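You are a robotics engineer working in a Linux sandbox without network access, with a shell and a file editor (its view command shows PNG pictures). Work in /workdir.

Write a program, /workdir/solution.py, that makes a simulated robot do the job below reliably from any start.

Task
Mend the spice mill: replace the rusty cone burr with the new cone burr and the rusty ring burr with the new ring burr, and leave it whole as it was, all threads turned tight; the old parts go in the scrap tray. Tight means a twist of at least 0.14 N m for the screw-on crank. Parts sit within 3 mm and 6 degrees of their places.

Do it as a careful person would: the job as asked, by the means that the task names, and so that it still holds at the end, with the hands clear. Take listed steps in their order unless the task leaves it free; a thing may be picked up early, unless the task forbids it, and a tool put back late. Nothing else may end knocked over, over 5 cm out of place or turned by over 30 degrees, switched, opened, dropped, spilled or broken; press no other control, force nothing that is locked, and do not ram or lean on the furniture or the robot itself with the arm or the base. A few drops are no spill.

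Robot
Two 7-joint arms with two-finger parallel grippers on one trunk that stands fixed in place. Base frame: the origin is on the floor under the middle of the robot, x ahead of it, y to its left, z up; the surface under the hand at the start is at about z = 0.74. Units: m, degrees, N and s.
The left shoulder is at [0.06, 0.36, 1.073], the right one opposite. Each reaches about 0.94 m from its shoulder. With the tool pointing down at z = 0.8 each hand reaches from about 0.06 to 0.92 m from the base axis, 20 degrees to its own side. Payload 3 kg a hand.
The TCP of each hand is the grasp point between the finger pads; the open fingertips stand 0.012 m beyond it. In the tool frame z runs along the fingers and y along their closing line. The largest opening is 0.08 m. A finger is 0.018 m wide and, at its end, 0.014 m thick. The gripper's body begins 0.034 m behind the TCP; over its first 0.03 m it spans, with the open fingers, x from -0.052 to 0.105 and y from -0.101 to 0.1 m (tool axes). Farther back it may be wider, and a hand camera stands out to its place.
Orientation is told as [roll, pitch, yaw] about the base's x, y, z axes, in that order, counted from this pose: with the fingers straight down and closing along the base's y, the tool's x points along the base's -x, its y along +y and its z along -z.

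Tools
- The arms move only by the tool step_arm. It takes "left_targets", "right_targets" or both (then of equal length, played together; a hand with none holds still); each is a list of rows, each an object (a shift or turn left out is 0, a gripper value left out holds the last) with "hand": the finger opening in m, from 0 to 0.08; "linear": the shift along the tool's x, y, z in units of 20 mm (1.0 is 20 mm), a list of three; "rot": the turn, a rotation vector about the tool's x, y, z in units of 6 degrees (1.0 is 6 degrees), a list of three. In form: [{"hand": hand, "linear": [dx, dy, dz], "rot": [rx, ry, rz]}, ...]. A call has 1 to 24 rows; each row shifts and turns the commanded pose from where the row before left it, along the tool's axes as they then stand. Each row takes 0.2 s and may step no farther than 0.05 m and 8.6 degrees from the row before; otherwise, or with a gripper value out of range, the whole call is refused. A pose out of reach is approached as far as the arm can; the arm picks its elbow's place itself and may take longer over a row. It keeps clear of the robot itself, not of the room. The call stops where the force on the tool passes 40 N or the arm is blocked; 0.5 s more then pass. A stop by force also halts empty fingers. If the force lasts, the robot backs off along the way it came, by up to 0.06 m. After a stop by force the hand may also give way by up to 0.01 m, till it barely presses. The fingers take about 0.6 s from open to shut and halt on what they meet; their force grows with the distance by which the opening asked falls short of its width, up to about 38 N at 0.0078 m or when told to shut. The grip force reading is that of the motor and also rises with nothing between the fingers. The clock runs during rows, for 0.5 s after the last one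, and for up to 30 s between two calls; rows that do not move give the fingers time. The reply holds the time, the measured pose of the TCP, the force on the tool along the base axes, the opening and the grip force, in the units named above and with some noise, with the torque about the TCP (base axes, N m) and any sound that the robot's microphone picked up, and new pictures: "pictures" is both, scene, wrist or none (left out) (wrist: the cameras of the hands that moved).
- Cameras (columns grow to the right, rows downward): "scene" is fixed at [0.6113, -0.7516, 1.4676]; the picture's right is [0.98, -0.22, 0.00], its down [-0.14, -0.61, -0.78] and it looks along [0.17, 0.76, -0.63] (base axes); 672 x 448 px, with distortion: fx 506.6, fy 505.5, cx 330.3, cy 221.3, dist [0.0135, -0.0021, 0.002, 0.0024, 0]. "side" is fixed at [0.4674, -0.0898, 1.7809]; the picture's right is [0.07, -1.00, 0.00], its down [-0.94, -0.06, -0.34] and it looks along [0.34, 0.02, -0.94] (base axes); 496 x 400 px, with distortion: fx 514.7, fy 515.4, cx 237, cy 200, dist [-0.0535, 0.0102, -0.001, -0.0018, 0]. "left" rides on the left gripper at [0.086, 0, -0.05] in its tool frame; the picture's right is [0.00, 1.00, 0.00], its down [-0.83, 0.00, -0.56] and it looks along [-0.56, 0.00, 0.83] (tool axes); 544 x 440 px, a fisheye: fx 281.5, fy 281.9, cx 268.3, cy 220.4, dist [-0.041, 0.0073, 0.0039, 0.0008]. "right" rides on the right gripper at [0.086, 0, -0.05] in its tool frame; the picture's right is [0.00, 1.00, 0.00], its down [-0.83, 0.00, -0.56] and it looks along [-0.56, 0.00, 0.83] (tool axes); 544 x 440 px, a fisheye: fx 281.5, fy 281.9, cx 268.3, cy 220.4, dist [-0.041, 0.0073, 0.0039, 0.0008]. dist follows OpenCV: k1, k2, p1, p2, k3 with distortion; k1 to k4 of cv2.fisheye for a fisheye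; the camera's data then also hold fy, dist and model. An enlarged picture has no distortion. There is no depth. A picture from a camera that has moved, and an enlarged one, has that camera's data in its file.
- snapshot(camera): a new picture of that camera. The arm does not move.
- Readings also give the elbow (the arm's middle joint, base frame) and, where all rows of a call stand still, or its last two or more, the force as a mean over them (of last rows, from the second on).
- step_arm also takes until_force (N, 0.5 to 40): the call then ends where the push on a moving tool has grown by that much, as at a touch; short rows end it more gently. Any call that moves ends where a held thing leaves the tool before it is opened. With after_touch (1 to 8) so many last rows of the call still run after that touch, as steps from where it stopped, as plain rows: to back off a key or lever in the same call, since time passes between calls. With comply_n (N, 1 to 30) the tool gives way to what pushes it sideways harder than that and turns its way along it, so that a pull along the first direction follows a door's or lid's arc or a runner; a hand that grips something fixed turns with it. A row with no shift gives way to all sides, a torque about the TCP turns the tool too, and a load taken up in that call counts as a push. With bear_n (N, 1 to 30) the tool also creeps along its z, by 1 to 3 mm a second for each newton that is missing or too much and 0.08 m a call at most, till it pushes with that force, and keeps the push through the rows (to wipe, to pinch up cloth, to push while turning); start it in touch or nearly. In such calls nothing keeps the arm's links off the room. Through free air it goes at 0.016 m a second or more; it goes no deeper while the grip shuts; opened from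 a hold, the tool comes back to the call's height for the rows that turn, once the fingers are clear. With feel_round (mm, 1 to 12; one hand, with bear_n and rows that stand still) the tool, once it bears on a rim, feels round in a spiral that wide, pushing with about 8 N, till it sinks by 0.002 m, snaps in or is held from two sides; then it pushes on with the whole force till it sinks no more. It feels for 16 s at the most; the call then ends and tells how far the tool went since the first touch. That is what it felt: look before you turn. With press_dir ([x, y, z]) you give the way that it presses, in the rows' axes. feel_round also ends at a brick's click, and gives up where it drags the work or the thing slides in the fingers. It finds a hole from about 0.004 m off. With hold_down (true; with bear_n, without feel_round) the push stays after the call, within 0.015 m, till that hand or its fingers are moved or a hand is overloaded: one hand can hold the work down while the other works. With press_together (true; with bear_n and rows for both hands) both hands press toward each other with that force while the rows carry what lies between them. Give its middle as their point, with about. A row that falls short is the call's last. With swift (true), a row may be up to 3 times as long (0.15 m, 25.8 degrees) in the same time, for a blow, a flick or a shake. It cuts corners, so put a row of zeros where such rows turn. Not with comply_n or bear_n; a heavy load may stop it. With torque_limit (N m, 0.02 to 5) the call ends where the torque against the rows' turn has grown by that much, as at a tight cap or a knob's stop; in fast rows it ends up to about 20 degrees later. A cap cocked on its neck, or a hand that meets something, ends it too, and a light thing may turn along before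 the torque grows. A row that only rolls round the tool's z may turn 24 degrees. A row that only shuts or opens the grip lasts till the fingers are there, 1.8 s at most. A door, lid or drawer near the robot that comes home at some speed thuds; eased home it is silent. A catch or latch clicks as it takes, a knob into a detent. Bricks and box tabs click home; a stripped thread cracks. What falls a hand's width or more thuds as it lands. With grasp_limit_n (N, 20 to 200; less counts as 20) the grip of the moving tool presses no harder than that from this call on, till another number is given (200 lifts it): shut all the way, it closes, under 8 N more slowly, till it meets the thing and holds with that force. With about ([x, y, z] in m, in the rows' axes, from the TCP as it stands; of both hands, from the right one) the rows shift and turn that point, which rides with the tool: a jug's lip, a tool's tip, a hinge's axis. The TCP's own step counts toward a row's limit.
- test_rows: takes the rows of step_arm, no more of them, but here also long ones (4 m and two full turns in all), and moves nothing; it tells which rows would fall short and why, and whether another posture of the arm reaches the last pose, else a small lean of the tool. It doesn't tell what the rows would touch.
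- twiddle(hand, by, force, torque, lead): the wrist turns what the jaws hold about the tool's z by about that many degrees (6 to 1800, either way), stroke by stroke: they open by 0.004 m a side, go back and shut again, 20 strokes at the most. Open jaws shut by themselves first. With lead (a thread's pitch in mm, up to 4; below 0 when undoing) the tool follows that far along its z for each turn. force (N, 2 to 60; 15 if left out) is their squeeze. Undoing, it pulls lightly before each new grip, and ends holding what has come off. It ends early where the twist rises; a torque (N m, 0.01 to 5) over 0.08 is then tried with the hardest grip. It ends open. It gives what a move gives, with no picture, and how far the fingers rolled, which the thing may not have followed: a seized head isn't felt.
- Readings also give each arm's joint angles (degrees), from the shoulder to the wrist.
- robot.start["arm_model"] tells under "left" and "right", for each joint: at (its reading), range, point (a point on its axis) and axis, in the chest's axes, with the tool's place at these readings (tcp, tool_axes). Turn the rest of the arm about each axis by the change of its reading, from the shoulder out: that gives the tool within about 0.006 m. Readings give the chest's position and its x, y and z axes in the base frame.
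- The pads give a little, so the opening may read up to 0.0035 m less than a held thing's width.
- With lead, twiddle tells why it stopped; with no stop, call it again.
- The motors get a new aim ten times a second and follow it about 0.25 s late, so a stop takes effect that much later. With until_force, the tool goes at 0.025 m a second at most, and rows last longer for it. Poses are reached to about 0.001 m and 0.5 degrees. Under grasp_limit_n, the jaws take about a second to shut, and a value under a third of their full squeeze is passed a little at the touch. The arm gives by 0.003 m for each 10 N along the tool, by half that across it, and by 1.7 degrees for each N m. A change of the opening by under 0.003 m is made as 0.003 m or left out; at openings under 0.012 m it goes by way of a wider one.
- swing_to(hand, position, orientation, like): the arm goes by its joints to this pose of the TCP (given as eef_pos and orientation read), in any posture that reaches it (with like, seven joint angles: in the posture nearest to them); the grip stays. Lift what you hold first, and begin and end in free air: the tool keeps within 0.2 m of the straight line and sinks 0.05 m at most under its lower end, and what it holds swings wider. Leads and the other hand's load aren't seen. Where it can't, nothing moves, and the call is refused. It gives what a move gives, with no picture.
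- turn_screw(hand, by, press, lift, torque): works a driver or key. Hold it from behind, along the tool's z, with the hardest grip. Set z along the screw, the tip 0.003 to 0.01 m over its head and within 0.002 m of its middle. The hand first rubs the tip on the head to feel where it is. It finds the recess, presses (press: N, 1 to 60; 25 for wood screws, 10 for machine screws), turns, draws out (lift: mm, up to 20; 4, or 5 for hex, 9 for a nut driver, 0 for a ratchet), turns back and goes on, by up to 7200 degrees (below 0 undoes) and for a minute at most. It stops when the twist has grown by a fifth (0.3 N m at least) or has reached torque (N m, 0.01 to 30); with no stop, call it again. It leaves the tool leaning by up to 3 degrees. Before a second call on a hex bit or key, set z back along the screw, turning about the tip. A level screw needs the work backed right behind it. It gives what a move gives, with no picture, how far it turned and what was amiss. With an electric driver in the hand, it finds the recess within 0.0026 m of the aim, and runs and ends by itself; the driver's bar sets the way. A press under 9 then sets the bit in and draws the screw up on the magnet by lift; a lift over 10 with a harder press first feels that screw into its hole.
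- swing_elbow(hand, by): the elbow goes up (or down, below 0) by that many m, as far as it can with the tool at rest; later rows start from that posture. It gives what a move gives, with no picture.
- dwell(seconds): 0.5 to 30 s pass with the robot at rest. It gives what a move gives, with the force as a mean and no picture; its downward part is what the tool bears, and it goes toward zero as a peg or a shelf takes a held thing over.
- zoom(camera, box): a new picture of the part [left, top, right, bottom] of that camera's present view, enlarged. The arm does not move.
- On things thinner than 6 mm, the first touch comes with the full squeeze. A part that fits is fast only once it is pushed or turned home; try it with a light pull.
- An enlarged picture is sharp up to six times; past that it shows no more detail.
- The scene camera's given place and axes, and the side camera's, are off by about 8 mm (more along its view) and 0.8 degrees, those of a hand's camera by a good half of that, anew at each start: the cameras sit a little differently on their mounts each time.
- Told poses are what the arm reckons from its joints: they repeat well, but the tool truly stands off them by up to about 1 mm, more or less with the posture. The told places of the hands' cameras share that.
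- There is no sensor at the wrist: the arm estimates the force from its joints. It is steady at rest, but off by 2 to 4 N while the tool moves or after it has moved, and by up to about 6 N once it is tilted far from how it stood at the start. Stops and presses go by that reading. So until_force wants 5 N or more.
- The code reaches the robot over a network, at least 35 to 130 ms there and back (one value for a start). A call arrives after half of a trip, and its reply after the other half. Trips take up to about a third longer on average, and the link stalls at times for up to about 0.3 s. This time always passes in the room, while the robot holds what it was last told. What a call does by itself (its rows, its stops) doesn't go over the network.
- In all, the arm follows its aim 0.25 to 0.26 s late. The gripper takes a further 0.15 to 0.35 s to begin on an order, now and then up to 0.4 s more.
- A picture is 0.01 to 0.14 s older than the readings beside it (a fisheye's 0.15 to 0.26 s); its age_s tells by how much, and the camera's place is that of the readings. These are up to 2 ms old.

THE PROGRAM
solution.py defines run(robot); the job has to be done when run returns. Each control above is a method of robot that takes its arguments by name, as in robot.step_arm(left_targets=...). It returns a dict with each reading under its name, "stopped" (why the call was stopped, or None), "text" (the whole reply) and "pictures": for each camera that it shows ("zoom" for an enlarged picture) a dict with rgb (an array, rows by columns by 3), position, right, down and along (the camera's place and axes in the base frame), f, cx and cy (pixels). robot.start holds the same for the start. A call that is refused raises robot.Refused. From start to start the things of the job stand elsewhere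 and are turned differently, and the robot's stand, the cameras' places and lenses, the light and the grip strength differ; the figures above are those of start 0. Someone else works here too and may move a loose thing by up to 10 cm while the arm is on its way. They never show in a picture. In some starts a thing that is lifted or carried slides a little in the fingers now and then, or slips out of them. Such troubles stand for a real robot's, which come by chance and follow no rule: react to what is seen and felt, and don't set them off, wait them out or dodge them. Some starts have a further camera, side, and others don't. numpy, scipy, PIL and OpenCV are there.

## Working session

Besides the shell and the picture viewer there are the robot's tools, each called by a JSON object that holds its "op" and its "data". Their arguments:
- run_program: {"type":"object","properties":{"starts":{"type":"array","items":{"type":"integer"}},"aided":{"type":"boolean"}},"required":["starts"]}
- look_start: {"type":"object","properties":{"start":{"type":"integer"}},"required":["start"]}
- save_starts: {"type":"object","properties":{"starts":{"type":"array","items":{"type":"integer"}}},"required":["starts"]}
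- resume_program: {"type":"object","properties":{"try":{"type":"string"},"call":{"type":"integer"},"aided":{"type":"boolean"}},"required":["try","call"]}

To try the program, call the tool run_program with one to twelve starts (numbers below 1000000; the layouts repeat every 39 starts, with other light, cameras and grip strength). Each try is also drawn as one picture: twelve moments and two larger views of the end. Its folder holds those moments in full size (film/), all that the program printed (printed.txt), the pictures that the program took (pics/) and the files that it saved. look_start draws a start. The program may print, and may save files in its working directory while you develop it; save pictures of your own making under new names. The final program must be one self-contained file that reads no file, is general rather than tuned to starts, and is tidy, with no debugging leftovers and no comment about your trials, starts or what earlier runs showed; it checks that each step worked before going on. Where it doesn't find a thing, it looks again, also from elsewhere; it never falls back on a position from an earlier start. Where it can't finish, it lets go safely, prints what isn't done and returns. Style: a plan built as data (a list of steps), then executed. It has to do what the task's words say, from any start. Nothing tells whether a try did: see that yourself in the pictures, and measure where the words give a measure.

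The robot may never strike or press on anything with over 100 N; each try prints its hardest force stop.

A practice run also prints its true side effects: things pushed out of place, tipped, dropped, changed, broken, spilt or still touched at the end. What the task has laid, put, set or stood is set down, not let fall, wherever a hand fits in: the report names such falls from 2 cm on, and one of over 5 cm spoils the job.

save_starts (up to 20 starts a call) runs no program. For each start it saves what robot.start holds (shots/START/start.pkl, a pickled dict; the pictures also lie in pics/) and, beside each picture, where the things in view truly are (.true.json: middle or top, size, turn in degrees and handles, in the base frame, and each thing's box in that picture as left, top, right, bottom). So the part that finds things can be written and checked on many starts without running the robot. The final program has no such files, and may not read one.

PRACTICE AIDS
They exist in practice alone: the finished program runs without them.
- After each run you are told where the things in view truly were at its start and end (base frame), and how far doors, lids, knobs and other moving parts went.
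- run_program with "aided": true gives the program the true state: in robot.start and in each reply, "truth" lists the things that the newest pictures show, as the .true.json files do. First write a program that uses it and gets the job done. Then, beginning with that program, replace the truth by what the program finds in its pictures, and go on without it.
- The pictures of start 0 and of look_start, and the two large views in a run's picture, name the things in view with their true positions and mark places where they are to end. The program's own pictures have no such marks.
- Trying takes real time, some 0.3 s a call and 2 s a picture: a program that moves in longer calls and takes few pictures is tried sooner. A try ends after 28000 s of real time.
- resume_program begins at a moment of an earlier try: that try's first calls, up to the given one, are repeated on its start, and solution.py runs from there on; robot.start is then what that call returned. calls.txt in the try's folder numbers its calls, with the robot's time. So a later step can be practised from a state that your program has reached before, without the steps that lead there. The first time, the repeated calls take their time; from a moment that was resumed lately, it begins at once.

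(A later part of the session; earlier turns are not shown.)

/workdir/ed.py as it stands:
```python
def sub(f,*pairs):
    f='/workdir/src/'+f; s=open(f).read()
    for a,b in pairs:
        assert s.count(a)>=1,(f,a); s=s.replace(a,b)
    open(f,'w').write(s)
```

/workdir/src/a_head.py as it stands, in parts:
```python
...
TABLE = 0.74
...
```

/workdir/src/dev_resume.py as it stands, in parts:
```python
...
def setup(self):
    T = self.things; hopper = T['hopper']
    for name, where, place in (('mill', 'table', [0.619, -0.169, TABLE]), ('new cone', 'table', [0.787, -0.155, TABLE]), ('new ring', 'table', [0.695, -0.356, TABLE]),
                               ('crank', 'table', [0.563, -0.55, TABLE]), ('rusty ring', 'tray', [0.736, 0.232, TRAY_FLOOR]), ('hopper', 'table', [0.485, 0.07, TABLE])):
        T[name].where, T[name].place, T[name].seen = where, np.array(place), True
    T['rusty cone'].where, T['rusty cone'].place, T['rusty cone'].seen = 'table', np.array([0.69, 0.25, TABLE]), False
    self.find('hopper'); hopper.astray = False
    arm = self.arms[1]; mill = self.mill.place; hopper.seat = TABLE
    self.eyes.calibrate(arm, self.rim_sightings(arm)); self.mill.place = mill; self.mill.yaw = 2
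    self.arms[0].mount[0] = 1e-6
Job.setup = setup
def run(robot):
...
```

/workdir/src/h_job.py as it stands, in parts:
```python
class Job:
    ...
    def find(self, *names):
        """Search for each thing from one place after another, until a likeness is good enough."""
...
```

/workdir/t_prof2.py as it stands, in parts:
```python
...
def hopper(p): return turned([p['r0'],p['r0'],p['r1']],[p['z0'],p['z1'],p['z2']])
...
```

```bash
cd /workdir; sed -n 520,960p solution.py
```

```text
    def point(self, height):
        """The point of its axis that far from its foot."""
        return self.place + attitude(self.pose()) @ UP * height

    def middle(self):
        return self.point(self.height / 2)

    def grasps(self, grip):
        """The hand poses of a grip, with the fingertips clear of what it rests on."""
        point = self.point(grip.height)
        level = self.place[2] + np.min(self.rest.outline[:, :3] @ attitude(self.pose())[2])
        point[2] = max(point[2] + grip.lift, level + 0.0145)
        return np.array([[*point, self.yaw + turn, tilt + grip.righting * self.slant[0]]
                         for turn in grip.turns for tilt in grip.tilts])

    def promise(self, grasps):
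        """For each hand pose: one, or less if the like has been tried in vain."""
        return 0.2 ** sum(np.abs(wrap(grasps[:, 3:] - tried)).max(1) < 20 for tried in self.tried)

    def righted(self, grip, tilt):
        """The tilt of the hand that puts it down, if it was taken at the given one."""
        return np.clip(tilt - grip.righting * self.pose()[4], -28, self.steepest)

    def blocks(self):
        """Blocks (middle, yaw, half sizes, corner radius, top) that cover it."""
        if self.name == "mill":
            return [(self.place, self.yaw, 0.066, 0.008, TABLE + 0.05), (self.place, self.yaw, 0.06, 0.003, PLATE),
                    (self.place, 0, 0, 0.005, SHAFT)]
        if self.name == "tray":
            walls = (((0.078, 0), (0, 0.058)), ((0, 0.058), (0.078, 0)))
            return [(self.place + side * rotation(self.yaw) @ [*middle, 0], self.yaw, half, 0.002, TABLE + 0.018)
                    for middle, half in walls for side in (-1, 1)]
        if self.fallen():
            return [(self.middle(), 0, 0, self.size(), self.middle()[2] + self.size())]
        if self.name == "crank":
            middle = self.place + rotation(self.yaw) @ [KNOB / 2, 0, 0]
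            return [(middle, self.yaw, (KNOB / 2, 0), 0.014, self.place[2] + self.height)]
        return [(self.place, 0, 0, self.radius, self.place[2] + self.height)]


def lying_grips(hold, opening, middle, turns=ANY_TURN):
    """Grips that stand a lying part up, and others that only bring it into the open."""
    square = [turn for turn in turns if turn % 90 == 0]
    return [Grip(hold, opening, [0], [-22], 1, 1), Grip(hold, opening, [180], [48], -1, 0.9),
            Grip(middle, 0.066, square, ANY_TILT, 0, 0.15), Grip(middle, 0.066, turns, ANY_TILT, 0, 0.02)]


def tight_grips(*ways):
    """Grips for corners, with the fingers hardly wider than the part; a way is (height, width, turn)."""
    return [Grip(height, width + 0.009, [turn, turn + 180], ANY_TILT, 0, 0.1) for height, width, turn in ways]


def upended(rise, outline, hold, opening, turns=ANY_TURN, lean=-180):
    """The rest of a part on its head, from which it is first laid on its side."""
    grips = [Grip(hold, opening, turns, [-27], 1, 1), Grip(hold, opening, [0, 180], ANY_TILT, 0, 0.15),
             Grip(hold, opening, ANY_TURN, ANY_TILT, 0, 0.02)]
    return Rest(rise, lean, 0, outline, grips)


def make_things():
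    """period: turn after which it looks the same (0 if round); seat: height of the foot on the mill;
    entry: how far above that the part meets the mill; hold, opening, turns, tilt: the grip that mounts it;
    steepest: the tilt that still keeps the palm off the table when the part is set down."""
    burr = dict(seat=PLATE, period=0, tilt=LEAN, steepest=50, turns=ANY_TURN)
    rounds = [circle(0.0188, 0.0238), circle(0.0218, 0.024), circle(0.023, 0.0228, (0.7, 1)),
              circle(0.0158, 0, (-1, 0.3)), circle(0.023, 0.001, (1, 0))]
    body = np.vstack([turned([0.023, 0.023], [0.0005, 0.0235]), rounds[0], circle(0.0158, 0, (0, -1))])
    by_faces = Grip(0.012, 0.036, [90, 270], [0], 0, 0.1, lift=0.019)   # at its top, or a finger goes into the bore
    grips = [*lying_grips(0.02, 0.07, 0.012, [0, 180, -20, 20, 160, 200]), *tight_grips((0.012, 0.046, 0)), by_faces]
    ring = dict(burr, rounds=rounds, core=circle(0.021, 0.02), radius=0.023, height=0.024, entry=0.02, hold=0.022,
                width=0.0455, opening=0.07,
                fallen=[upended(0.024, body, 0.002, 0.06), Rest(0.023, -90, 0, body, grips)])

    rounds = [circle(0.0086, 0.042, (0.2, 1)), circle(0.0046, 0.042), circle(0.0146, 0.0002, (1, 0.2))]
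    body = np.vstack([turned([0.0148, 0.0086, 0.0086], [0, 0.023, 0.042]), rounds[1], circle(0.0046, 0, (0, -1))])
    grips = lying_grips(0.034, 0.045, 0.021) + tight_grips((0.034, 0.02, 0), (0.006, 0.03, 0), (0.021, 0.044, 90))
    cone = dict(burr, rounds=rounds, core=circle(0.0066, 0.038), radius=0.0145, height=0.042, entry=0.08, hold=0.037,
                width=0.0164, opening=0.045, fallen=[Rest(0.0142, -98.5, 0, body, grips)])

    rounds = [circle(0.0134, 0.022), circle(0.0038, 0.022), circle(0.014, 0.0005, (1, 0))]
    details = [circle(0.0105, 0.034, x=KNOB),
               *(line([0.015, y, 0.0025], [0.052, y, 0.0025]) for y in (-0.0067, 0.0067))]
    body = np.vstack([turned([0.0137, 0.0137], [0, 0.022]),
                      turned([0.0035, 0.0112, 0.0112, 0.007], [0.0045, 0.021, 0.031, 0.037], x=KNOB),
                      *(line([0.014, y, z], [KNOB, y, z], [0, y, 0], [0, 0, z - 0.002])
                        for y in (-0.0055, 0.0055) for z in (0, 0.0045))])
    crank = dict(rounds=rounds, details=details, radius=0.078, height=0.038, period=360, seat=HUB, entry=0.005,
                 hold=0.018, width=0.0272, opening=0.044, tilt=0, steepest=50, turns=[75, 105, 255, 285], wound=TURNS,
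                 fallen=[*(Rest(0.014, -90, spin, body, lying_grips(0.018, 0.046, 0.012)) for spin in (-90, 90)),
                         upended(0.0245, body, 0.006, 0.046, [0], -167)])

    details = [line([0.012 * x, y, 0.0565], [0.046 * x, y, 0.0565]) for x in (-1, 1) for y in (-0.006, 0.006)]
    body = np.vstack([turned([0.0285, 0.0285, 0.0505], [0, 0.018, 0.054]), circle(0.0473, RIM_HEIGHT),
                      circle(0.0255, 0, (0, -1))])
    grips = [Grip(0.055, 0.044, [180], [tilt], -1, worth) for tilt, worth in ((62, 1), (50, 0.5))]
    hung = [Grip(0.055, 0.044, [180], [35], -1, 1), Grip(0.055, 0.044, [0], [-35], 1, 0.7),
            Grip(0.055, 0.044, [180], [20], -1, 0.5)]
    rounds = [RIM, circle(0.011, 0.062), circle(0.0046, 0.062)]
    hopper = dict(rounds=rounds, details=details, radius=0.051, height=0.062, period=180, seat=PLATE + 0.006,
                  entry=0.03, hold=0.055, width=0.0217, opening=0.038, tilt=0, steepest=65, turns=[0, 180],
                  other_turns=[0, 180, -20, 20, 160, 200], hangs=[Rest(0, -35, 0, body, hung, play=27)],
                  fallen=[Rest(0.0258, -67, 0, body, [*grips, Grip(0.009, 0.078, [0, -20, 20], [35, 48], 0, 0.1)]),
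                          upended(0.062, body, 0.005, 0.078)])
    things = [
        Thing("mill", "table", [rectangle(0.062, 0.062, 0.0855), rectangle(0.068, 0.068, 0.004, 1, -0.15)],
              radius=0.075, height=0.15, period=90),
        Thing("tray", "table", [rectangle(0.08, 0.06, 0.025)], radius=0.09, height=0.025, period=180),
        Thing("crank", "mill", **crank), Thing("hopper", "mill", **hopper),
        Thing("rusty ring", "mill", **ring), Thing("rusty cone", "mill", **cone),
        Thing("new ring", "table", **ring), Thing("new cone", "table", **cone),
    ]
    return {thing.name: thing for thing in things}


class TableMap:
    """The table from above: where it is bare, and where pale, tall things (the leaflet, walls) stand."""

    CELL = 0.004
    CORNER = np.array([0.15, -0.9])

    def __init__(self):
        self.cells = self.CORNER + self.CELL * grid(np.arange(280), np.arange(420)).reshape(280, 420, 2)
        self.bare = np.zeros(self.cells.shape[:2], bool)
        self.pale = self.bare.copy()

    def top_view(self, view, image, height=0.0):
        return view.sample(image, view.project(np.dstack([self.cells, np.full(self.bare.shape, TABLE + height)])))

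    def colours(self, view, height=0.0):
        """Logarithms of red, green and blue against those of the table, and where the bare table shows."""
        colour = self.top_view(view, view.colour, height)
        middle = (np.abs(self.cells - [0.6, 0]) < [0.2, 0.6]).all(-1) & (colour.max(-1) > 3)
        red, green, blue = np.moveaxis(colour - np.median(colour[middle], 0), -1, 0)
        return red, green, blue, (green - red > -0.09) & (green - blue > -0.12) & (green > -1)

    def unexplained(self, view, height, others):
        """Where the top view at a height shows the table top, and none of the other things in front of it."""
        camera = view.frame()[0]
        rays = np.dstack([(self.cells - camera[:2]) / (TABLE + height - camera[2]), np.ones(self.bare.shape)])
        clear = self.lookup(self.top, camera + rays * (TABLE - camera[2]))
        for block in (block for other in others for block in other.blocks()):
            for z in np.linspace(TABLE, block[-1], 4):
                clear[clear] = block_gap(camera + rays[clear] * (z - camera[2]), *block) > 0.012
        return clear

    def suspects(self, view, thing, others):
        """The places where a picture most suggests a thing, away from the others."""
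        size, height = thing.size(), thing.height / 2
        red, green, _, bare = self.colours(view, height)
        points = np.dstack([self.cells, np.full(self.bare.shape, TABLE + height)])
        shown = view.within(view.project(points), 0.07)
        spread = lambda image, by: cv2.GaussianBlur(np.float32(image), (0, 0), by / self.CELL)
        if not thing.loose:
            sign = (red - green > 0.9) & (red > -0.6) if thing.name == "tray" else ~bare & (green < -0.7) & (red < -0.2)
            score = spread(sign & shown & (np.abs(self.cells - [0.6, 0]) < [0.35, 0.6]).all(-1), size / 2)
        else:
            clear = shown & self.unexplained(view, height, others)
            sharp = self.top_view(view, cv2.blur(np.linalg.norm(view.edges, axis=-1) ** 8, (3, 3)), height)
            reach = np.arange(-30, 31) * self.CELL
            border = np.float32(np.abs(np.hypot(reach, reach[:, None]) - 1.2 * size - 0.008) < 0.008)
            free, whole = (cv2.filter2D(np.float32(mask), -1, border / border.sum()) for mask in (bare & clear, clear))
            distance = np.linalg.norm(points - view.frame()[0], axis=-1)
            score = spread(sharp * clear / distance, size / 2) * (free / (whole + 0.5)) ** 4
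        places, least = [], 0.15 * score.max()
        while len(places) < 5 and score.max() > least:
            places.append(np.array([*self.cells.reshape(-1, 2)[score.argmax()], TABLE]))
            score[apart(self.cells, places[-1]) < 1.5 * size] = 0
        return places

    def add(self, view):
        _, green, blue, bare = self.colours(view)
        self.bare |= bare
        self.pale |= ~bare & (np.minimum(green, blue) > -0.5) & (self.cells[..., 0] > 0.55)
        pale = cv2.morphologyEx(np.uint8(self.pale & ~self.bare), cv2.MORPH_OPEN, np.ones((7, 7)))
        _, patches = cv2.connectedComponents(pale)
        tall = np.uint8((patches > 0) & (np.bincount(patches.ravel())[patches] * self.CELL ** 2 > 0.06 ** 2))
        taken = cv2.morphologyEx(np.uint8(~self.bare), cv2.MORPH_OPEN, np.ones((3, 3)))
        filled = cv2.morphologyEx(np.uint8(self.bare), cv2.MORPH_CLOSE, np.ones((21, 21)))
        self.top = cv2.morphologyEx(filled, cv2.MORPH_ERODE, np.ones((7, 7))) > 0
        beyond = cv2.fillConvexPoly(np.ones_like(tall), cv2.convexHull(cv2.findNonZero(1 - taken)), 0)
        self.to_tall, self.to_taken, self.to_edge = (self.CELL * cv2.distanceTransform(1 - mask, cv2.DIST_L2, 5)
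                                                     for mask in (tall, taken, beyond))

    def lookup(self, layer, points):
        index = np.round((points[..., :2] - self.CORNER) / self.CELL).astype(int).clip(0, np.array(layer.shape) - 1)
        return layer[index[..., 0], index[..., 1]]

    def gap(self, points):
        """Distance of points from the tall things, which lean away from the robot."""
        height = points[..., 2] - TABLE
        away = self.lookup(self.to_tall, points - np.multiply.outer(np.minimum(height, 0.27), [0.55, 0, 0]))
        return np.maximum(0.9 * away, height - 0.27)


def hand_balls(opening):
    """Balls [x, y, z, radius] that cover the hand, in tool axes from the middle of the pads."""
    balls = [(0, side * (opening / 2 + y), z, 0.012) for side in (-1, 1) for y, z in ((0.005, 0), (0.016, -0.022))]
    balls += [(0, y, z, 0.029) for y in np.linspace(-0.078, 0.078, 7) for z in (-0.064, -0.098)]
    balls += [(-0.04, 0, -0.061, 0.019), (-0.04, 0, -0.08, 0.019), (0.092, 0, -0.071, 0.03),
              (0, 0, -0.14, 0.05), (0, -0.06, -0.145, 0.035), (0, 0, -0.19, 0.06)]
    return np.array(balls)


def block_gap(points, middle, yaw, half, radius, top):
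    """Distance of points from an upright block with rounded corners that stands on the table."""
    local = (points[..., :2] - middle[:2]) @ rotation(yaw)[:2, :2]
    across = np.linalg.norm(np.maximum(np.abs(local) - half, 0), axis=-1) - radius
    return np.hypot(np.maximum(across, 0), np.maximum(points[..., 2] - top, 0))


Likeness = namedtuple("Likeness", "trust where rest pose")


class Eyes:
    """Finds things by fitting their outlines to enlarged pictures."""

    def __init__(self, things, table):
        self.things, self.table, self.mill = things, table, things["mill"]

    def mounted(self):
        return [part for part in self.things.values() if part.where == "mill"]

    def outline(self, thing, rest):
        """What shows of a thing; for the mill, with the parts that are on it."""
        if thing is not self.mill:
            return rest.outline
        hopper = self.things["hopper"]
        parts, collar = ([hopper], []) if hopper.where == "mill" else (self.mounted(), [COLLAR])
        return np.vstack([rest.outline, *collar, *(raised(part.rounds, part.seat - TABLE) for part in parts)])

    def fit(self, view, thing, rest, place, reach, most=180):
        """The best pose of a thing within reach of a place and turned by at most so much, and its share."""
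        step = np.clip(thing.radius / 14, 0.002, 0.003 if thing.loose else 0.005)
        step += 0.001 * (rest.lean % 180 != 0)
        depth = 0 if view.arm.mount.any() else step
        turn = most if rest.lean % 180 else 0 if rest.lean else thing.period / 2
        pose = np.array([*place, thing.yaw, rest.lean, rest.spin, 0, 0])
        if rest.play:
            return view.fit(rest.outline, pose, [reach, reach, 0.012, turn, rest.play], 0.006)
        pose, share = view.fit(self.outline(thing, rest), pose, [reach, reach, depth, turn], step)
        if thing.astray and SEEN / 2 < share < SURE:
            propped, better = self.fit_propped(view, thing, rest, pose)
            if better - TOLL > share:
                return propped, better - TOLL
        return pose, share

    def fit_propped(self, view, part, rest, pose, doubt=0.0):
        """The best pose near a given one of a part that leans on something, and its share."""
        step = 0.12 * np.linalg.norm(rest.outline[:, :3], axis=1).max()
        sight_line, axes = view.frame()[0] - pose[:3], attitude(pose)
        pivots = [UP, rotation(pose[3])[:, 1], axes[:, 2], *np.eye(2, 3)]
        moves = np.eye(8)
        moves[2, :3] = sight_line / sight_line[2]
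        moves[3:, :3] = np.radians(np.cross(axes @ rest.outline[:, :3].mean(0), pivots))
        turns = [14, 28, 28 * (rest.spin != 0)] if abs(rest.lean + 90) < 60 else [7 * (part.period > 0), 0, 0, 28, 28]
        return view.fit(rest.outline, pose, [2 * step, 2 * step, step, *turns], step, moves, doubt)

    def mistaken(self, view, part, pose):
        """Whether a likeness of a part is on the leaflet, behind the mill, or in the colour of the part's twin."""
        axes = attitude(pose)
        sight_line = np.linspace(pose[:3] + axes @ UP * part.height / 2, view.frame()[0], 60)
        if not self.table.lookup(self.table.to_tall, pose) or not block_gap(sight_line, *self.mill.blocks()[1]).min():
            return True
        if part.period:
            return False
        redness = view.redness(pose[:3] + part.core[:, :3] @ axes.T)
        return redness < 0.2 if part.name.startswith("rusty") else redness > 0.33

    def in_tray(self, thing, pose):
        tray = self.things["tray"]
        middle = pose[:3] + attitude(pose) @ UP * thing.height / 2
        return thing.astray and (np.abs((middle - tray.place) @ rotation(tray.yaw)) < [0.069, 0.049, 0.032]).all()

    def note(self, thing, pose):
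        thing.place, thing.yaw, thing.seen = pose[:3], pose[3], True
        thing.slant = pose[4:] - [thing.rest.lean, thing.rest.spin, 0, 0]
        if thing is self.mill:
            thing.place = at_height(thing.place, TABLE)
            for part in self.mounted():
                part.place = at_height(thing.place, part.seat if part.place is None else part.place[2])

    def sight(self, arm, thing):
        """Measure a thing where it is expected; gives how far off it is."""
        before = thing.middle()
        view = arm.look(thing.point(0.6 * thing.height), thing.size() + 0.015)
        if thing.slant.any():
            pose, share = self.fit_propped(view, thing, thing.rest, thing.pose(), doubt=4)
        else:
            pose, share = self.fit(view, thing, thing.rest, thing.place, 0.015 if thing.loose else 0.1, 30)
        if share < SEEN:
            (self.mill if thing.where == "mill" else thing).seen = thing.seen = False
            raise Trouble(f"the {thing.name} is not where it was")
        self.note(thing, pose)
        return np.linalg.norm(thing.middle() - before)

    def spots(self, arm, thing):
        """Where in the camera's view a thing may be: place, reach, what it would be on, and how it might rest."""
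        others = [other for other in self.things.values()
                  if other is not thing and other.seen and other.place is not None]
        reach = max(thing.size(), 0.04) if thing.astray else 0.04
        spots = [(place, reach, "table", thing.rests if thing.astray else thing.rests[:1])
                 for place in self.table.suspects(arm.snapshot(), thing, others)]
        if thing.astray:
            covered = self.things["hopper"] in self.mounted() and thing.name == "crank"
            raised_spots = [(at_height(self.mill.place, thing.seat), 0.003, "mill", thing.rests[:1]),
                            (at_height(self.mill.place, thing.seat + 0.024), 0.018, "table", thing.hangs),
                            (at_height(self.mill.place, SPOKES if covered else PLATE), 0.07, "table", thing.rests),
                            (at_height(self.things["tray"].place, TRAY_FLOOR), 0.07, "table", thing.rests)]
            spots[1:1] = [spot for spot in raised_spots if spot[3] and apart(spot[0], thing.place) < 0.2]
            spots.append((at_height(thing.place, TABLE), reach, "table", thing.rests))
        return [spot for spot in spots if arm.shows(arm.pose, spot[0], 0.12)]

    def search(self, arm, thing):
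        """Likenesses of a thing in what the camera shows, with less trust in places that have misled before."""
        found = []
        for place, reach, where, rests in self.spots(arm, thing):
            view = arm.look(place + thing.height / 2 * UP, thing.size() + reach)
            for rest in rests:
                pose, share = self.fit(view, thing, rest, place + rest.rise * UP, reach)
                if share > FOUND and not (thing.loose and self.mistaken(view, thing, pose)):
                    trust = share - 0.15 * sum(apart(pose, doubt) < 0.02 for doubt in thing.doubts)
                    found.append(Likeness(trust, "tray" if self.in_tray(thing, pose) else where, rest, pose))
            if any(likeness.trust > SURE for likeness in found):
                break
        return found

    def in_hand(self, arm, part):
        """Measure how a part sits in the hand."""
        heading = rotation(arm.pose[3])
        moves = np.eye(8)
        moves[:3, :3] = heading.T
        moves[4, :3] = -np.radians(part.hold) * heading[:, 0]
        pose = np.array([*arm.pose[:3] + arm.axes @ part.offset, arm.pose[3], 0, 0, 0, 0])
        view = arm.look(pose[:3] + 0.7 * part.hold * UP, part.rounds[:, 0].max() + 0.018)
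        pose, share = view.fit(part.rounds, pose, [0.008, 0.001, 0.01, 0, 16], 0.002, moves, doubt=12)
        if share < SEEN or abs(pose[4]) > 8:
            return False
        part.offset = arm.axes.T @ (pose[:3] - arm.pose[:3])
        return True

    def rim(self, arm):
        """A picture of the hopper's rim and the rim's middle in the camera's axes; or None."""
        hopper = self.things["hopper"]
        view = arm.look(hopper.point(RIM_HEIGHT), 0.075)
        pose, share = view.fit(RIM, hopper.pose(), [0.027, 0.027, 0.021], 0.003)
        place, axes = view.frame()
        return (view, (pose[:3] + RIM_HEIGHT * UP - place) @ axes) if share > FOUND else None

    def calibrate(self, arm, sightings):
        """Find how the camera sits on its mount from its pictures of the rim."""
        def misses(unknown):
            arm.mount = unknown[:6]
            rim = np.r_[unknown[6:], self.things["hopper"].seat + RIM_HEIGHT]
            seen = [(rim - view.frame()[0]) @ view.frame()[1] - local for view, local in sightings]
            return np.r_[np.concatenate(seen) / 0.0006, unknown[:3] / 0.008, np.degrees(unknown[3:6]) / 0.5]

        if len(sightings) < 2:
            raise Trouble("the hopper's rim does not show")
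        best = least_squares(misses, np.r_[np.zeros(6), self.mill.place[:2]], x_scale=1e-3)
        self.note(self.mill, np.r_[best.x[6:], self.mill.pose()[2:]])
        if np.abs(misses(best.x)[:-6]).max() > 3:
            raise Trouble("the pictures of the rim disagree")


# what a hand goes somewhere for: the part, how wide the fingers stand, and how far it has to roll there
Errand = namedtuple("Errand", "part opening roll", defaults=(None, 0.08, 0))


class Planner:
    """Chooses arms, hand poses and parking places."""

    def __init__(self, robot, arms, things, table):
        self.robot, self.arms, self.things, self.table = robot, arms, things, table

    def clearance(self, arm, joints, errand):
        """Least gap between the arm and the things, leaving out those that it is working on."""
        place, tool, joint_points, joint_axes = arm.chain(joints)
        part, balls = errand.part, hand_balls(errand.opening)
        forearm = [joint_points[:, 4] * (1 - back) + joint_points[:, 3] * back + side * joint_axes[:, 5]
                   for back in (0, 0.3) for side in (-0.06, 0.06)]
        points = np.hstack([place[:, None] + balls[:, :3] @ tool.swapaxes(1, 2), np.stack(forearm, 1)])
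        radii = np.r_[balls[:, 3], [0.065] * len(forearm)]
        gap = np.where(points[..., 2] - radii < TABLE, -1, self.table.gap(points) - radii)
        for thing in self.things.values():
            if thing is not part and thing.place is not None and thing.where != "hand":
                gaps = np.min([block_gap(points, *block) for block in thing.blocks()], 0) - radii
                if part and "mill" in (thing.name, thing.where):
                    gaps[apart(place, thing.place) < 0.01] = 1
                gap = np.minimum(gap, gaps * (2.5 if thing.name == "tray" else 1))
        for other in self.arms:
            if other is not arm:
                away = apart(points, other.home) - 0.12
                gap = np.minimum(gap, np.maximum(away, other.home[2] - 0.02 - points[..., 2]) - radii)
        return gap.min(1)

    def route(self, start, targets, roll=0):
        """Corners of the way up, across and down to each target, with a roll there."""
        start = np.broadcast_to(start, targets.shape)
        return [start, *(at_height(pose, np.maximum(pose[..., 2], TRAVEL)) for pose in (start, targets)),
                targets, targets + [0, 0, 0, roll, 0]]

    def rate(self, arm, targets, errand, from_home=False):
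        """Each target with its yaw wound the better way round, and a score that is positive if it can be reached."""
        start, joints = (arm.home, arm.home_joints) if from_home else (arm.pose, arm.joints)
        near = wrap(targets[:, 3] - start[3])
        both = np.vstack([targets, targets])
        both[:, 3] = start[3] + np.r_[near, near - 360 * np.sign(near)]
        joints, score = np.tile(joints, (len(both), 1)), np.ones(len(both))
        corners, margin = self.route(start, both, errand.roll), errand.part.margin if errand.part else MARGIN
        for leg in range(1, len(corners)):
            for poses in between(corners[leg - 1], corners[leg], 0.04, 15):
                joints, spare = arm.follow(joints, poses)
                score = np.minimum(score, (spare - 3) / (25 if leg > 2 else 1))
                if leg > 2:
                    score = np.minimum(score, (self.clearance(arm, joints, errand) - margin) / 0.03)
        score *= 1 - np.abs(both[:, 3] - start[3]) / 3600
        better = score.reshape(2, -1).argmax(0) * len(targets) + np.arange(len(targets))
        return both[better], score[better]

    def choose(self, arm, targets, merits, errand=Errand()):
        """The best target that the robot, too, says it can reach, if need be by way of home; or None."""
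        for other in self.arms:
            if other is not arm:
                other.go_home()
        enough = 0.6 * np.minimum(self.rate(arm, targets, errand, from_home=True)[1], merits).max()
        for least in (max(enough, 0), 0):
            wound, scores = self.rate(arm, targets, errand)
            scores = np.minimum(scores, merits)
            for _ in range(6):
                if scores.max() <= least:
                    break
                target = wound[scores.argmax()]
                corners = self.route(arm.pose, target)
                poses = [*np.linspace(corners[1], corners[2], 18), target]
                reply = self.robot.test_rows(**{f"{arm.hand}_targets": arm.rows(poses)})
                if not any("fall short" in key for key in reply):
                    return target
                scores[(np.abs(wound - target) < [0.05, 0.05, 1, 25, 90]).all(1)] = 0
            arm.go_home()
        return None
```

```bash
cd /workdir; sed -n 960,1352p solution.py
```

```text
    def free_spots(self, arm, part, count=12):
        """Bare places for a part, well away from the table's edges and everything else, yet near at hand.

        A part that is only passing through goes where either arm can take it on."""
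        spots = grid(np.arange(0.38, 0.7, 0.035), np.arange(-0.56, 0.43, 0.035), [TABLE])
        room = self.table.lookup(self.table.to_taken, spots) + 0.05
        for thing in self.things.values():
            if thing.place is not None and not (thing is part and part.fallen()):
                room = np.minimum(room, np.min([block_gap(spots, *block) for block in thing.blocks()], 0))
        room -= part.radius
        merit = np.minimum(room, 0.12) - 0.15 * apart(spots, (part if part.fallen() else self.things["mill"]).place)
        merit += np.minimum(spots[:, 0] - 0.48, 0)
        merit += 0.3 * np.minimum(self.table.lookup(self.table.to_edge, spots), 0.25)
        for taker in [arm] if part.goal == "table" else self.arms:
            merit += np.minimum(0.64 - apart(spots, taker.shoulder), 0)
        return spots[[index for index in np.argsort(-merit) if room[index] > 0.03][:count]]

    def tray_spots(self, part):
        tray = self.things["tray"]
        shifts = grid([-1, 0, 1], [-1, 0, 1], [0]) * [0.063 - part.radius, 0.041 - part.radius, 0]
        spots = at_height(tray.place + shifts @ rotation(tray.yaw).T, TRAY_FLOOR)
        for other in self.things.values():
            if other.where == "tray" and other is not part:
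                spots = spots[apart(spots, other.middle()) > part.radius + other.size() + 0.007]
        return spots

    def places(self, arm, part, goal, tilt, turns):
        """Hand poses that put a part, held at one of the turns, down at a goal; their merits; the errand."""
        mill = self.things["mill"]
        if goal == "mill":
            spots = [at_height(mill.place, part.seat)]
            yaws = mill.yaw + part.built + np.asarray(turns) if part.period else part.turns
        else:
            spots = self.tray_spots(part) if goal == "tray" else self.free_spots(arm, part)
            yaws = np.arange(0, 360, 20 if tilt else 60)
        if not len(spots):
            raise Trouble(f"there is no room for the {part.name}")
        targets = np.array([[*spot + part.hold * UP, yaw, tilt] for spot in spots for yaw in yaws])
        merits = np.linspace(0.9, 0.7 if goal == "table" else 0.9, len(targets)) + 0.1 * (goal != "table")
        if part.fallen():
            merits *= (2 + np.cos(np.radians(targets[:, 3] - turns[0]))) / 3    # its top towards the robot
        roll = -150 if (part.name, goal) == ("crank", "mill") else 0
        return targets, merits, Errand(part, 0.066 if part.fallen() else part.opening, roll)

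    def transfer(self, part):
        """Arm, grip, hand pose and next stop for a part: its goal if one arm can do it well, else the table."""
        grips = part.rest.grips[:1] if part.where == "mill" else part.rest.grips
        direct = [] if part.fallen() else grips[:1] if part.goal == "mill" else grips
        ways = [(grip, "table") for grip in grips]
        ways += [(grip._replace(worth=4 * grip.worth), part.goal) for grip in direct]
        options = []
        for arm in self.arms:
            at_work = np.linalg.norm(arm.pose[:3] - arm.home[:3]) > 0.05
            for grip, stop in ways:
                grasps = part.grasps(grip)
                scores, merits = self.rate(arm, grasps, Errand(part, grip.opening), from_home=True)[1], 1.0
                if scores.max() > 0:
                    tilt = part.righted(grip, grasps[0, 4])
                    targets, merits, errand = self.places(arm, part, stop, tilt, grip.turns)
                    merits = np.minimum(merits, self.rate(arm, targets, errand, from_home=True)[1])
                    merits = part.promise(grasps) * (merits if part.period and stop == "mill" else merits.max())
                value = np.minimum(scores, merits).max() * grip.worth * (1.1 if at_work else 1)
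                options.append((value, arm, grip, merits, stop))
        for value, arm, grip, merits, stop in sorted(options, key=lambda option: -option[0]):
            grasp = self.choose(arm, part.grasps(grip), merits, Errand(part, grip.opening)) if value > 0 else None
            if grasp is not None:
                return arm, grip, grasp, stop
        raise Blocked(f"no arm can take the {part.name}")

    def viewpoint(self, arm, point, turn, tilt, height, aside=0.0):
        """A hand pose that shows a point from a height, drawn towards the shoulder as far as need be; or None."""
        outward = (point - arm.shoulder)[:2]
        yaw = np.degrees(np.arctan2(outward[1], outward[0])) - arm.side * turn
        pose = np.array([*point + rotation(yaw) @ [0.05 * tilt / LEAN, aside, 0], yaw, tilt])
        poses = at_height(pose, height) - np.outer(np.arange(7) * 0.025, [*outward / np.linalg.norm(outward), 0, 0, 0])
        poses = poses[[arm.shows(pose, point) for pose in poses]]
        return self.choose(arm, poses, np.linspace(0.4, 0.2, len(poses))) if len(poses) else None


class Job:
    """The steps of the plan."""

    def __init__(self, robot):
        self.robot = robot
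        self.arms = [Arm(robot, "right"), Arm(robot, "left")]
        self.things = make_things()
        self.mill = self.things["mill"]
        self.table = TableMap()
        self.eyes = Eyes(self.things, self.table)
        self.planner = Planner(robot, self.arms, self.things, self.table)

    def survey(self):
        for arm, (_, pose) in zip(self.arms, LOOKOUTS):
            arm.through(np.array(pose, float))
        for arm in self.arms:
            self.table.add(arm.snapshot())

    def find(self, *names):
        """Search for each thing from one place after another, until a likeness is good enough."""
        for thing in map(self.things.get, names):
            thing.astray = thing.loose and thing.place is not None
            found, enough = [], SURE if thing.astray else FOUND
            for arm in self.lookouts(thing):
                found += self.eyes.search(arm, thing)
                if any(likeness.trust > enough for likeness in found):
                    break
                enough = max(enough - 0.025, FOUND)
            if not found:
                raise Hopeless(f"the {thing.name} is not to be found")
            _, thing.where, thing.rest, pose = max(found, key=lambda likeness: likeness.trust)
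            self.eyes.note(thing, pose)
            thing.doubts.append(pose)

    def lookouts(self, thing):
        """Bring a camera to one place after another, beginning with where a thing last was."""
        places = LOOKOUTS
        if thing.place is not None:
            places = sorted(LOOKOUTS, key=lambda place: apart(place[1], thing.place))
            arm = min(self.arms, key=lambda arm: apart(arm.pose, thing.place))
            for turn, tilt in (0, 0), (90, 25):
                pose = self.planner.viewpoint(arm, thing.place, turn, tilt, TRAVEL + 0.03)
                if pose is not None:
                    arm.travel(pose)
                    yield arm
        for hand, pose in places:
            arm, pose = self.arms[hand == "left"], np.array(pose, float)
            if np.abs(arm.pose - pose)[:3].max() > 0.01:
                pose = self.planner.choose(arm, pose[None], 1.0)
                if pose is None:
                    continue
                arm.travel(pose)
            yield arm

    def calibrate(self, hand):
        """Calibrate a hand camera on the hopper's rim, then note how the parts are turned on the mill."""
        arm = self.arms[hand == "left"]
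        for _ in range(3):
            with suppress(Trouble):
                self.eyes.calibrate(arm, self.rim_sightings(arm))
                self.eyes.sight(arm, self.mill)
                for part in self.things["hopper"], self.things["crank"]:
                    self.eyes.sight(arm, part)
                    part.built = part.yaw - self.mill.yaw
                return
            self.find("mill")
        raise Hopeless(f"the {hand} camera cannot be calibrated")

    def rim_sightings(self, arm):
        sightings = []
        for view in CALIBRATION_VIEWS:
            pose = self.planner.viewpoint(arm, self.things["hopper"].point(RIM_HEIGHT), *view)
            if pose is not None:
                arm.travel(pose)
                sightings += filter(None, [self.eyes.rim(arm)])
        return sightings

    def move(self, name, goal, tidy=True):
        """Bring a part to its goal, by way of the table if need be, and start afresh after each mishap."""
        part, arm, nudged, crowded, patience = self.things[name], None, False, False, 30
        part.goal = goal
        while patience > 0:
            patience -= 1
            try:
                if arm:
                    self.clear_hand(arm, part)
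                if tidy and crowded:
                    crowded = False
                    self.make_room(part)
                self.find(*[thing.name for thing in self.things.values() if not thing.seen])
                standing = part.astray and not part.fallen() and part.place[2] < TRAY_FLOOR
                if part.where == goal == "table" and standing:
                    part.astray, part.doubts = False, []
                    return
                if part.where == goal == "tray" and patience < 10:
                    print(f"The {name} lies in the tray, but could not be taken up and set down there.")
                    return
                stop = "table"
                if part.where != "hand":
                    arm, grip, grasp, stop = self.planner.transfer(part)
                    self.pick(arm, part, grip, grasp)
                if self.put(arm, part, stop) and stop == goal:
                    return
            except (Trouble, self.robot.Refused) as trouble:
                print(f"Trying again: {trouble}.")
                blocked, nudged = isinstance(trouble, Blocked), isinstance(trouble, Moved) and not nudged
                if part.where in ("table", "tray") and (part.fallen() if blocked else not nudged):
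                    part.seen = False
                if blocked:
                    part.margin, patience = max(part.margin - 0.004, -0.006), patience - 2
                crowded = blocked or len(part.doubts) > 1
        raise Hopeless(f"the {name} did not get to the {goal}")

    def make_room(self, part):
        """Move aside the parts that stand close to one that cannot be taken."""
        for other in self.things.values():
            if other.loose and other is not part and other.where != "mill" and apart(other.place, part.place) < 0.1:
                self.move(other.name, other.where, tidy=False)

    def withdraw(self):
        """Set down whatever is still held, and take the hands away."""
        for arm in self.arms:
            if arm.load:
                with suppress(Trouble):
                    self.put(arm, arm.load, "table")
            if arm.load and arm.load.held_by(arm):
                arm.probe(at_height(arm.pose, TABLE + FINGERTIPS))
            arm.let_go()
            arm.go_home()

    def clear_hand(self, arm, part):
        """Rise with the part if it is still held, else with open fingers."""
        arm.rest()
        if arm.load and not part.held_by(arm):
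            part.where, part.place, part.seen = "table", at_height(arm.pose[:3], TABLE), False
            tray = self.things["tray"]
            if apart(tray.place, part.place) < 0.15:    # the falling part may have shifted it
                tray.seen, tray.doubts = False, []
        if part.where != "hand":
            arm.let_go()
        arm.rise()

    def check_grip(self, arm, part):
        if not part.held_by(arm):
            raise Trouble(f"the {part.name} is not in the {arm.hand} hand")

    def pick(self, arm, part, grip, grasp):
        """Correct the grasp by sight on the way down, grip, free the part if it is on the mill, and lift it."""
        turn = grasp[3] - part.yaw
        part.tried.append(grasp[3:].copy())
        back = -tool_axes(grasp)[:, 2] if part.fallen() else UP
        arm.travel(at_height(grasp, TRAVEL))
        arm.grip(grip.opening)
        for thing, away in (self.mill if part.where == "mill" else part, 0.045), (part, 0.025):
            if self.eyes.sight(arm, thing) > 0.012:
                raise Moved(f"the {thing.name} has been moved")
            grasp[:3] = part.grasps(grip)[0, :3]
            grasp[3] += wrap(part.yaw + turn - grasp[3], part.period or 360)
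            arm.settle(grasp + [*away * back, 0, 0])
        if not arm.probe(grasp):
            arm.settle(grasp)
        elif not part.fallen() or np.linalg.norm((arm.pose - grasp)[:3]) > 0.016:
            raise Trouble(f"the hand met something on its way to the {part.name}")
        arm.grip(0)
        self.check_grip(arm, part)
        part.turn = 0 if grip.righting > 0 else turn
        part.offset = tool_axes(grasp).T @ (part.place - grasp[:3])
        part.astray, part.doubts, part.tried = False, [], []
        part.upright = part.righted(grip, grasp[4])
        if (part.name, part.where) == ("crank", "mill"):
            self.unscrew(arm, part)
        if part.where == "mill":
            if arm.probe(at_height(arm.pose, part.seat + part.hold + part.entry + 0.006), force=2 * TOUCH):
                raise Trouble(f"the {part.name} does not come off")
        part.where, arm.load = "hand", part
        arm.rise()
        self.check_grip(arm, part)

    def put(self, arm, part, goal):
        """Carry the part to its goal, set it down and let go; tells whether it is seen to sit right."""
        target = self.planner.choose(arm, *self.planner.places(arm, part, goal, part.upright, [part.turn]))
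        if target is None:
            raise Trouble(f"the {arm.hand} arm cannot put the {part.name} down")
        spot = target[:3] - part.hold * UP
        arm.travel(at_height(target, TRAVEL))
        self.check_grip(arm, part)
        if goal != "table":
            before = self.things[goal].place
            if self.eyes.sight(arm, self.things[goal]) > 0.012:
                raise Moved(f"the {goal} has been moved")
            spot += self.things[goal].place - before
        if part.fallen():
            arm.through(at_height(target, TABLE + 0.09))
            arm.probe(at_height(target, TABLE + FINGERTIPS), 0.003)
        else:
            self.lower(arm, part, goal, spot, target)
        part.where, part.place, part.yaw, arm.load = goal, spot, arm.pose[3] - part.turn, None
        part.margin = MARGIN
        if (part.name, goal) == ("crank", "mill"):
            self.screw(arm, part)
            off = self.tighten(arm, part)
        else:
            off = self.release(arm, part)
        askew = wrap(part.yaw - self.mill.yaw - part.built, 180) if part.name == "hopper" else 0
        arm.rise()
        return part.seen and (goal != "mill" or (off < 0.004 and abs(askew) < 4))

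    def release(self, arm, part):
        """Let go of a part and look at it from above; gives how far it is from where it was set."""
        arm.let_go()
        arm.through(at_height(arm.pose, arm.pose[2] + 0.045))
        if part.fallen():
            arm.grip(0.08)
            part.seen = False
        return self.eyes.sight(arm, part) if part.seen else 0

    def lower(self, arm, part, goal, spot, target):
        """Bring the foot of the held part down on a spot, by sight and then by touch."""
        for above in (0.02, 0.006):
            if not self.eyes.in_hand(arm, part) and goal == "mill":
                raise Trouble(f"the {part.name} sits askew in the hand")
            target[:3] = spot - tool_axes(target) @ part.offset
            arm.settle(at_height(target, min(target[2] + above + (part.entry if goal == "mill" else 0.01), TRAVEL)))
            self.check_grip(arm, part)
        rest = target[2]
        arm.probe(at_height(target, rest - (0.005 if goal == "mill" else 0.012)), 0.003)
        if goal == "mill" and arm.pose[2] > rest + 0.002:
            arm.feel()
        self.check_grip(arm, part)
        if abs(arm.pose[2] - rest) > (0.003 if goal == "mill" else 0.012):
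            raise Trouble(f"the {part.name} does not go down on the {goal}")

    def stroke(self, arm, crank, way, most=STROKE, **options):
        """Turn the crank up (way 1) or down (-1) its thread as far as the wrist goes."""
        before = arm.pose[3]
        angle = min((arm.roll_room()[way > 0] - 15) // 30 * 30, STROKE, most)
        if angle > 0:
            arm.roll(way * angle, **options)
        crank.wound -= (arm.pose[3] - before) / 360
        crank.seat = crank.place[2] = HUB + PITCH * np.clip(TURNS - crank.wound, 0, TURNS)

    def regrip(self, arm, crank, way):
        """Let go of the hub, turn back and grip it again."""
        angle = -way * min((arm.roll_room()[way < 0] - 15) // 30 * 30, STROKE)
        pose = np.array([*crank.point(crank.hold), arm.pose[3] + angle, 0])
        arm.grip(crank.opening)
        if angle:
            arm.roll(angle)
        arm.settle(pose)
        arm.grip(0)
        self.check_grip(arm, crank)

    def comes_off(self, arm):
        """Try the crank with a light pull; it stays in the hand, raised if it is free."""
        pose = arm.pose
        held = arm.probe(at_height(pose, pose[2] + 0.006), 0.002)
        if held:
            arm.through(pose)
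        return not held

    def unscrew(self, arm, crank):
        while crank.wound > -TURNS:
            self.stroke(arm, crank, 1, lead=PITCH)
            if crank.wound < 1 and self.comes_off(arm):
                crank.wound, crank.seat = 0, HUB + PITCH * TURNS
                return
            self.regrip(arm, crank, 1)
        raise Trouble("the crank does not come off")

    def screw(self, arm, crank):
        """Start the thread under a light push, check that it holds, and run the crank nearly to its end."""
        caught, end = False, TURNS - 0.1
        self.stroke(arm, crank, -1, bear_n=4)
        for _ in range(4 * TURNS):
            self.regrip(arm, crank, -1)
            self.stroke(arm, crank, -1, 360 * (end - crank.wound), lead=PITCH, torque_limit=TWIST)
            if crank.wound > end - 0.05:
                return
            if crank.wound > 1.2 and not caught:
                caught = not self.comes_off(arm)
                if not caught:
                    crank.wound, crank.seat = 0, HUB + PITCH * TURNS
                    crank.where, arm.load = "hand", crank
                    raise Trouble("the thread did not catch")
        raise Trouble("the crank jams on its thread")

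    def tighten(self, arm, crank):
        """Turn on bit by bit with the hardest grip, until the crank is seen to stay behind the hand."""
        self.release(arm, crank)
        for _ in range(20):
            before = crank.yaw
            self.regrip(arm, crank, -1)
            self.stroke(arm, crank, -1, 30, lead=PITCH, per_row=3, torque_limit=TWIST)
            crank.place = at_height(self.mill.place, crank.seat)
            off = self.release(arm, crank)
            if abs(wrap(crank.yaw - before)) < 4:
                return off
        raise Trouble("the crank does not get tight")


def run(robot):
    job = Job(robot)
    for index, (action, *arguments) in enumerate(PLAN):
        try:
            getattr(job, action)(*arguments)
        except Exception as trouble:    # whatever the cause, nothing may stay in the hands
            print(f"Stopped: {trouble}. Not done:", *PLAN[index:], sep="\n")
            try:
                job.withdraw()
            except (Trouble, robot.Refused) as further:
                print(f"The hands could not be taken away: {further}.")
            return
    print("The mill is mended.")
```

```bash
cd /workdir; python3 - <<'E'
from ed import sub
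sub('dev_resume.py',("    self.find('hopper'); hopper.astray = False","    T['tray'].place, T['tray'].yaw, T['tray'].seen = np.array([0.751, 0.208, TABLE]), -6, True\n    self.find('hopper'); hopper.astray = False"),
("    self.arms[0].mount[0] = 1e-6","    self.arms[0].mount[0] = 1e-6\n    self.find('tray')"))
E
./mk dev_resume.py
```

```text
1423 ../solution.py
```

{"op": "resume_program", "data": {"try": "045_start29", "call": 328}}

```text
start 29: the program ran to its end; ended at 2407 s after 1356 calls; force stops 1, the hardest at 54 N; side effects: cm scrap was pushed out of place; picture: runs/051_start29/film.png
truly, at the start (base frame, m): spice mill middle [0.616, -0.169, 0.824], turned -88.0 degrees; new cone burr middle [0.787, -0.155, 0.761], turned 88.0 degrees; new ring burr middle [0.695, -0.356, 0.752], turned 51.0 degrees; hopper middle [0.619, -0.169, 0.865], turned -88.0 degrees; screw-on crank middle [0.649, -0.168, 0.915], turned -88.0 degrees; rusty cone burr middle [0.619, -0.169, 0.849], turned -88.0 degrees; rusty ring burr middle [0.619, -0.169, 0.84], turned -88.0 degrees; scrap top [0.725, 0.22, 0.744], turned -90.0 degrees; scrap tray middle [0.725, 0.22, 0.752], turned -90.0 degrees
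truly, at the end (base frame, m): spice mill middle [0.616, -0.169, 0.824], turned -88.0 degrees; new cone burr middle [0.787, -0.155, 0.761], turned 88.0 degrees; new ring burr middle [0.695, -0.356, 0.752], turned 51.0 degrees; hopper middle [0.489, -0.386, 0.771], turned -179.0 degrees; screw-on crank middle [0.564, -0.554, 0.759], turned -165.0 degrees; rusty cone burr middle [0.613, 0.056, 0.758], turned -148.0 degrees; rusty ring burr middle [0.583, 0.043, 0.759], turned 106.0 degrees; scrap top [0.6, -0.009, 0.752], turned -154.0 degrees
Trying again: the rusty cone is not in the left hand.
Trying again: no arm can take the rusty cone.
Trying again: no arm can take the rusty ring.
Trying again: no arm can take the rusty ring.
Trying again: the rusty ring is not where it was.
Trying again: the tray has been moved.
Trying again: the rusty cone has been moved.
Trying again: the left arm was stopped: stopped in row 2 (left hand): the force on the tool passed its limit at 54 N (the readings are from after the stop); the commanded pose is now the measured one.
Trying again: the hand met something on its way to the rusty cone.
Trying again: the hand met something on its way to the rusty cone.
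Trying again: the rusty cone is not where it was.
Trying again: the rusty cone is not where it was.
Trying again: the rusty cone is not where it was.
Trying again: the rusty cone has been moved.
Trying again: the rusty cone has been moved.
Trying again: the rusty cone has been moved.
Trying again: the right hand does not reach its place.
Trying again: the rusty cone has been moved.
Trying again: the hopper is not where it was.
Trying again: the hand met something on its way to the rusty cone.
Trying again: the hopper is not where it was.
Stopped: 'Thing' object has no attribute 'built'. Not done:
('move', 'rusty cone', 'tray')
('withdraw',)
```

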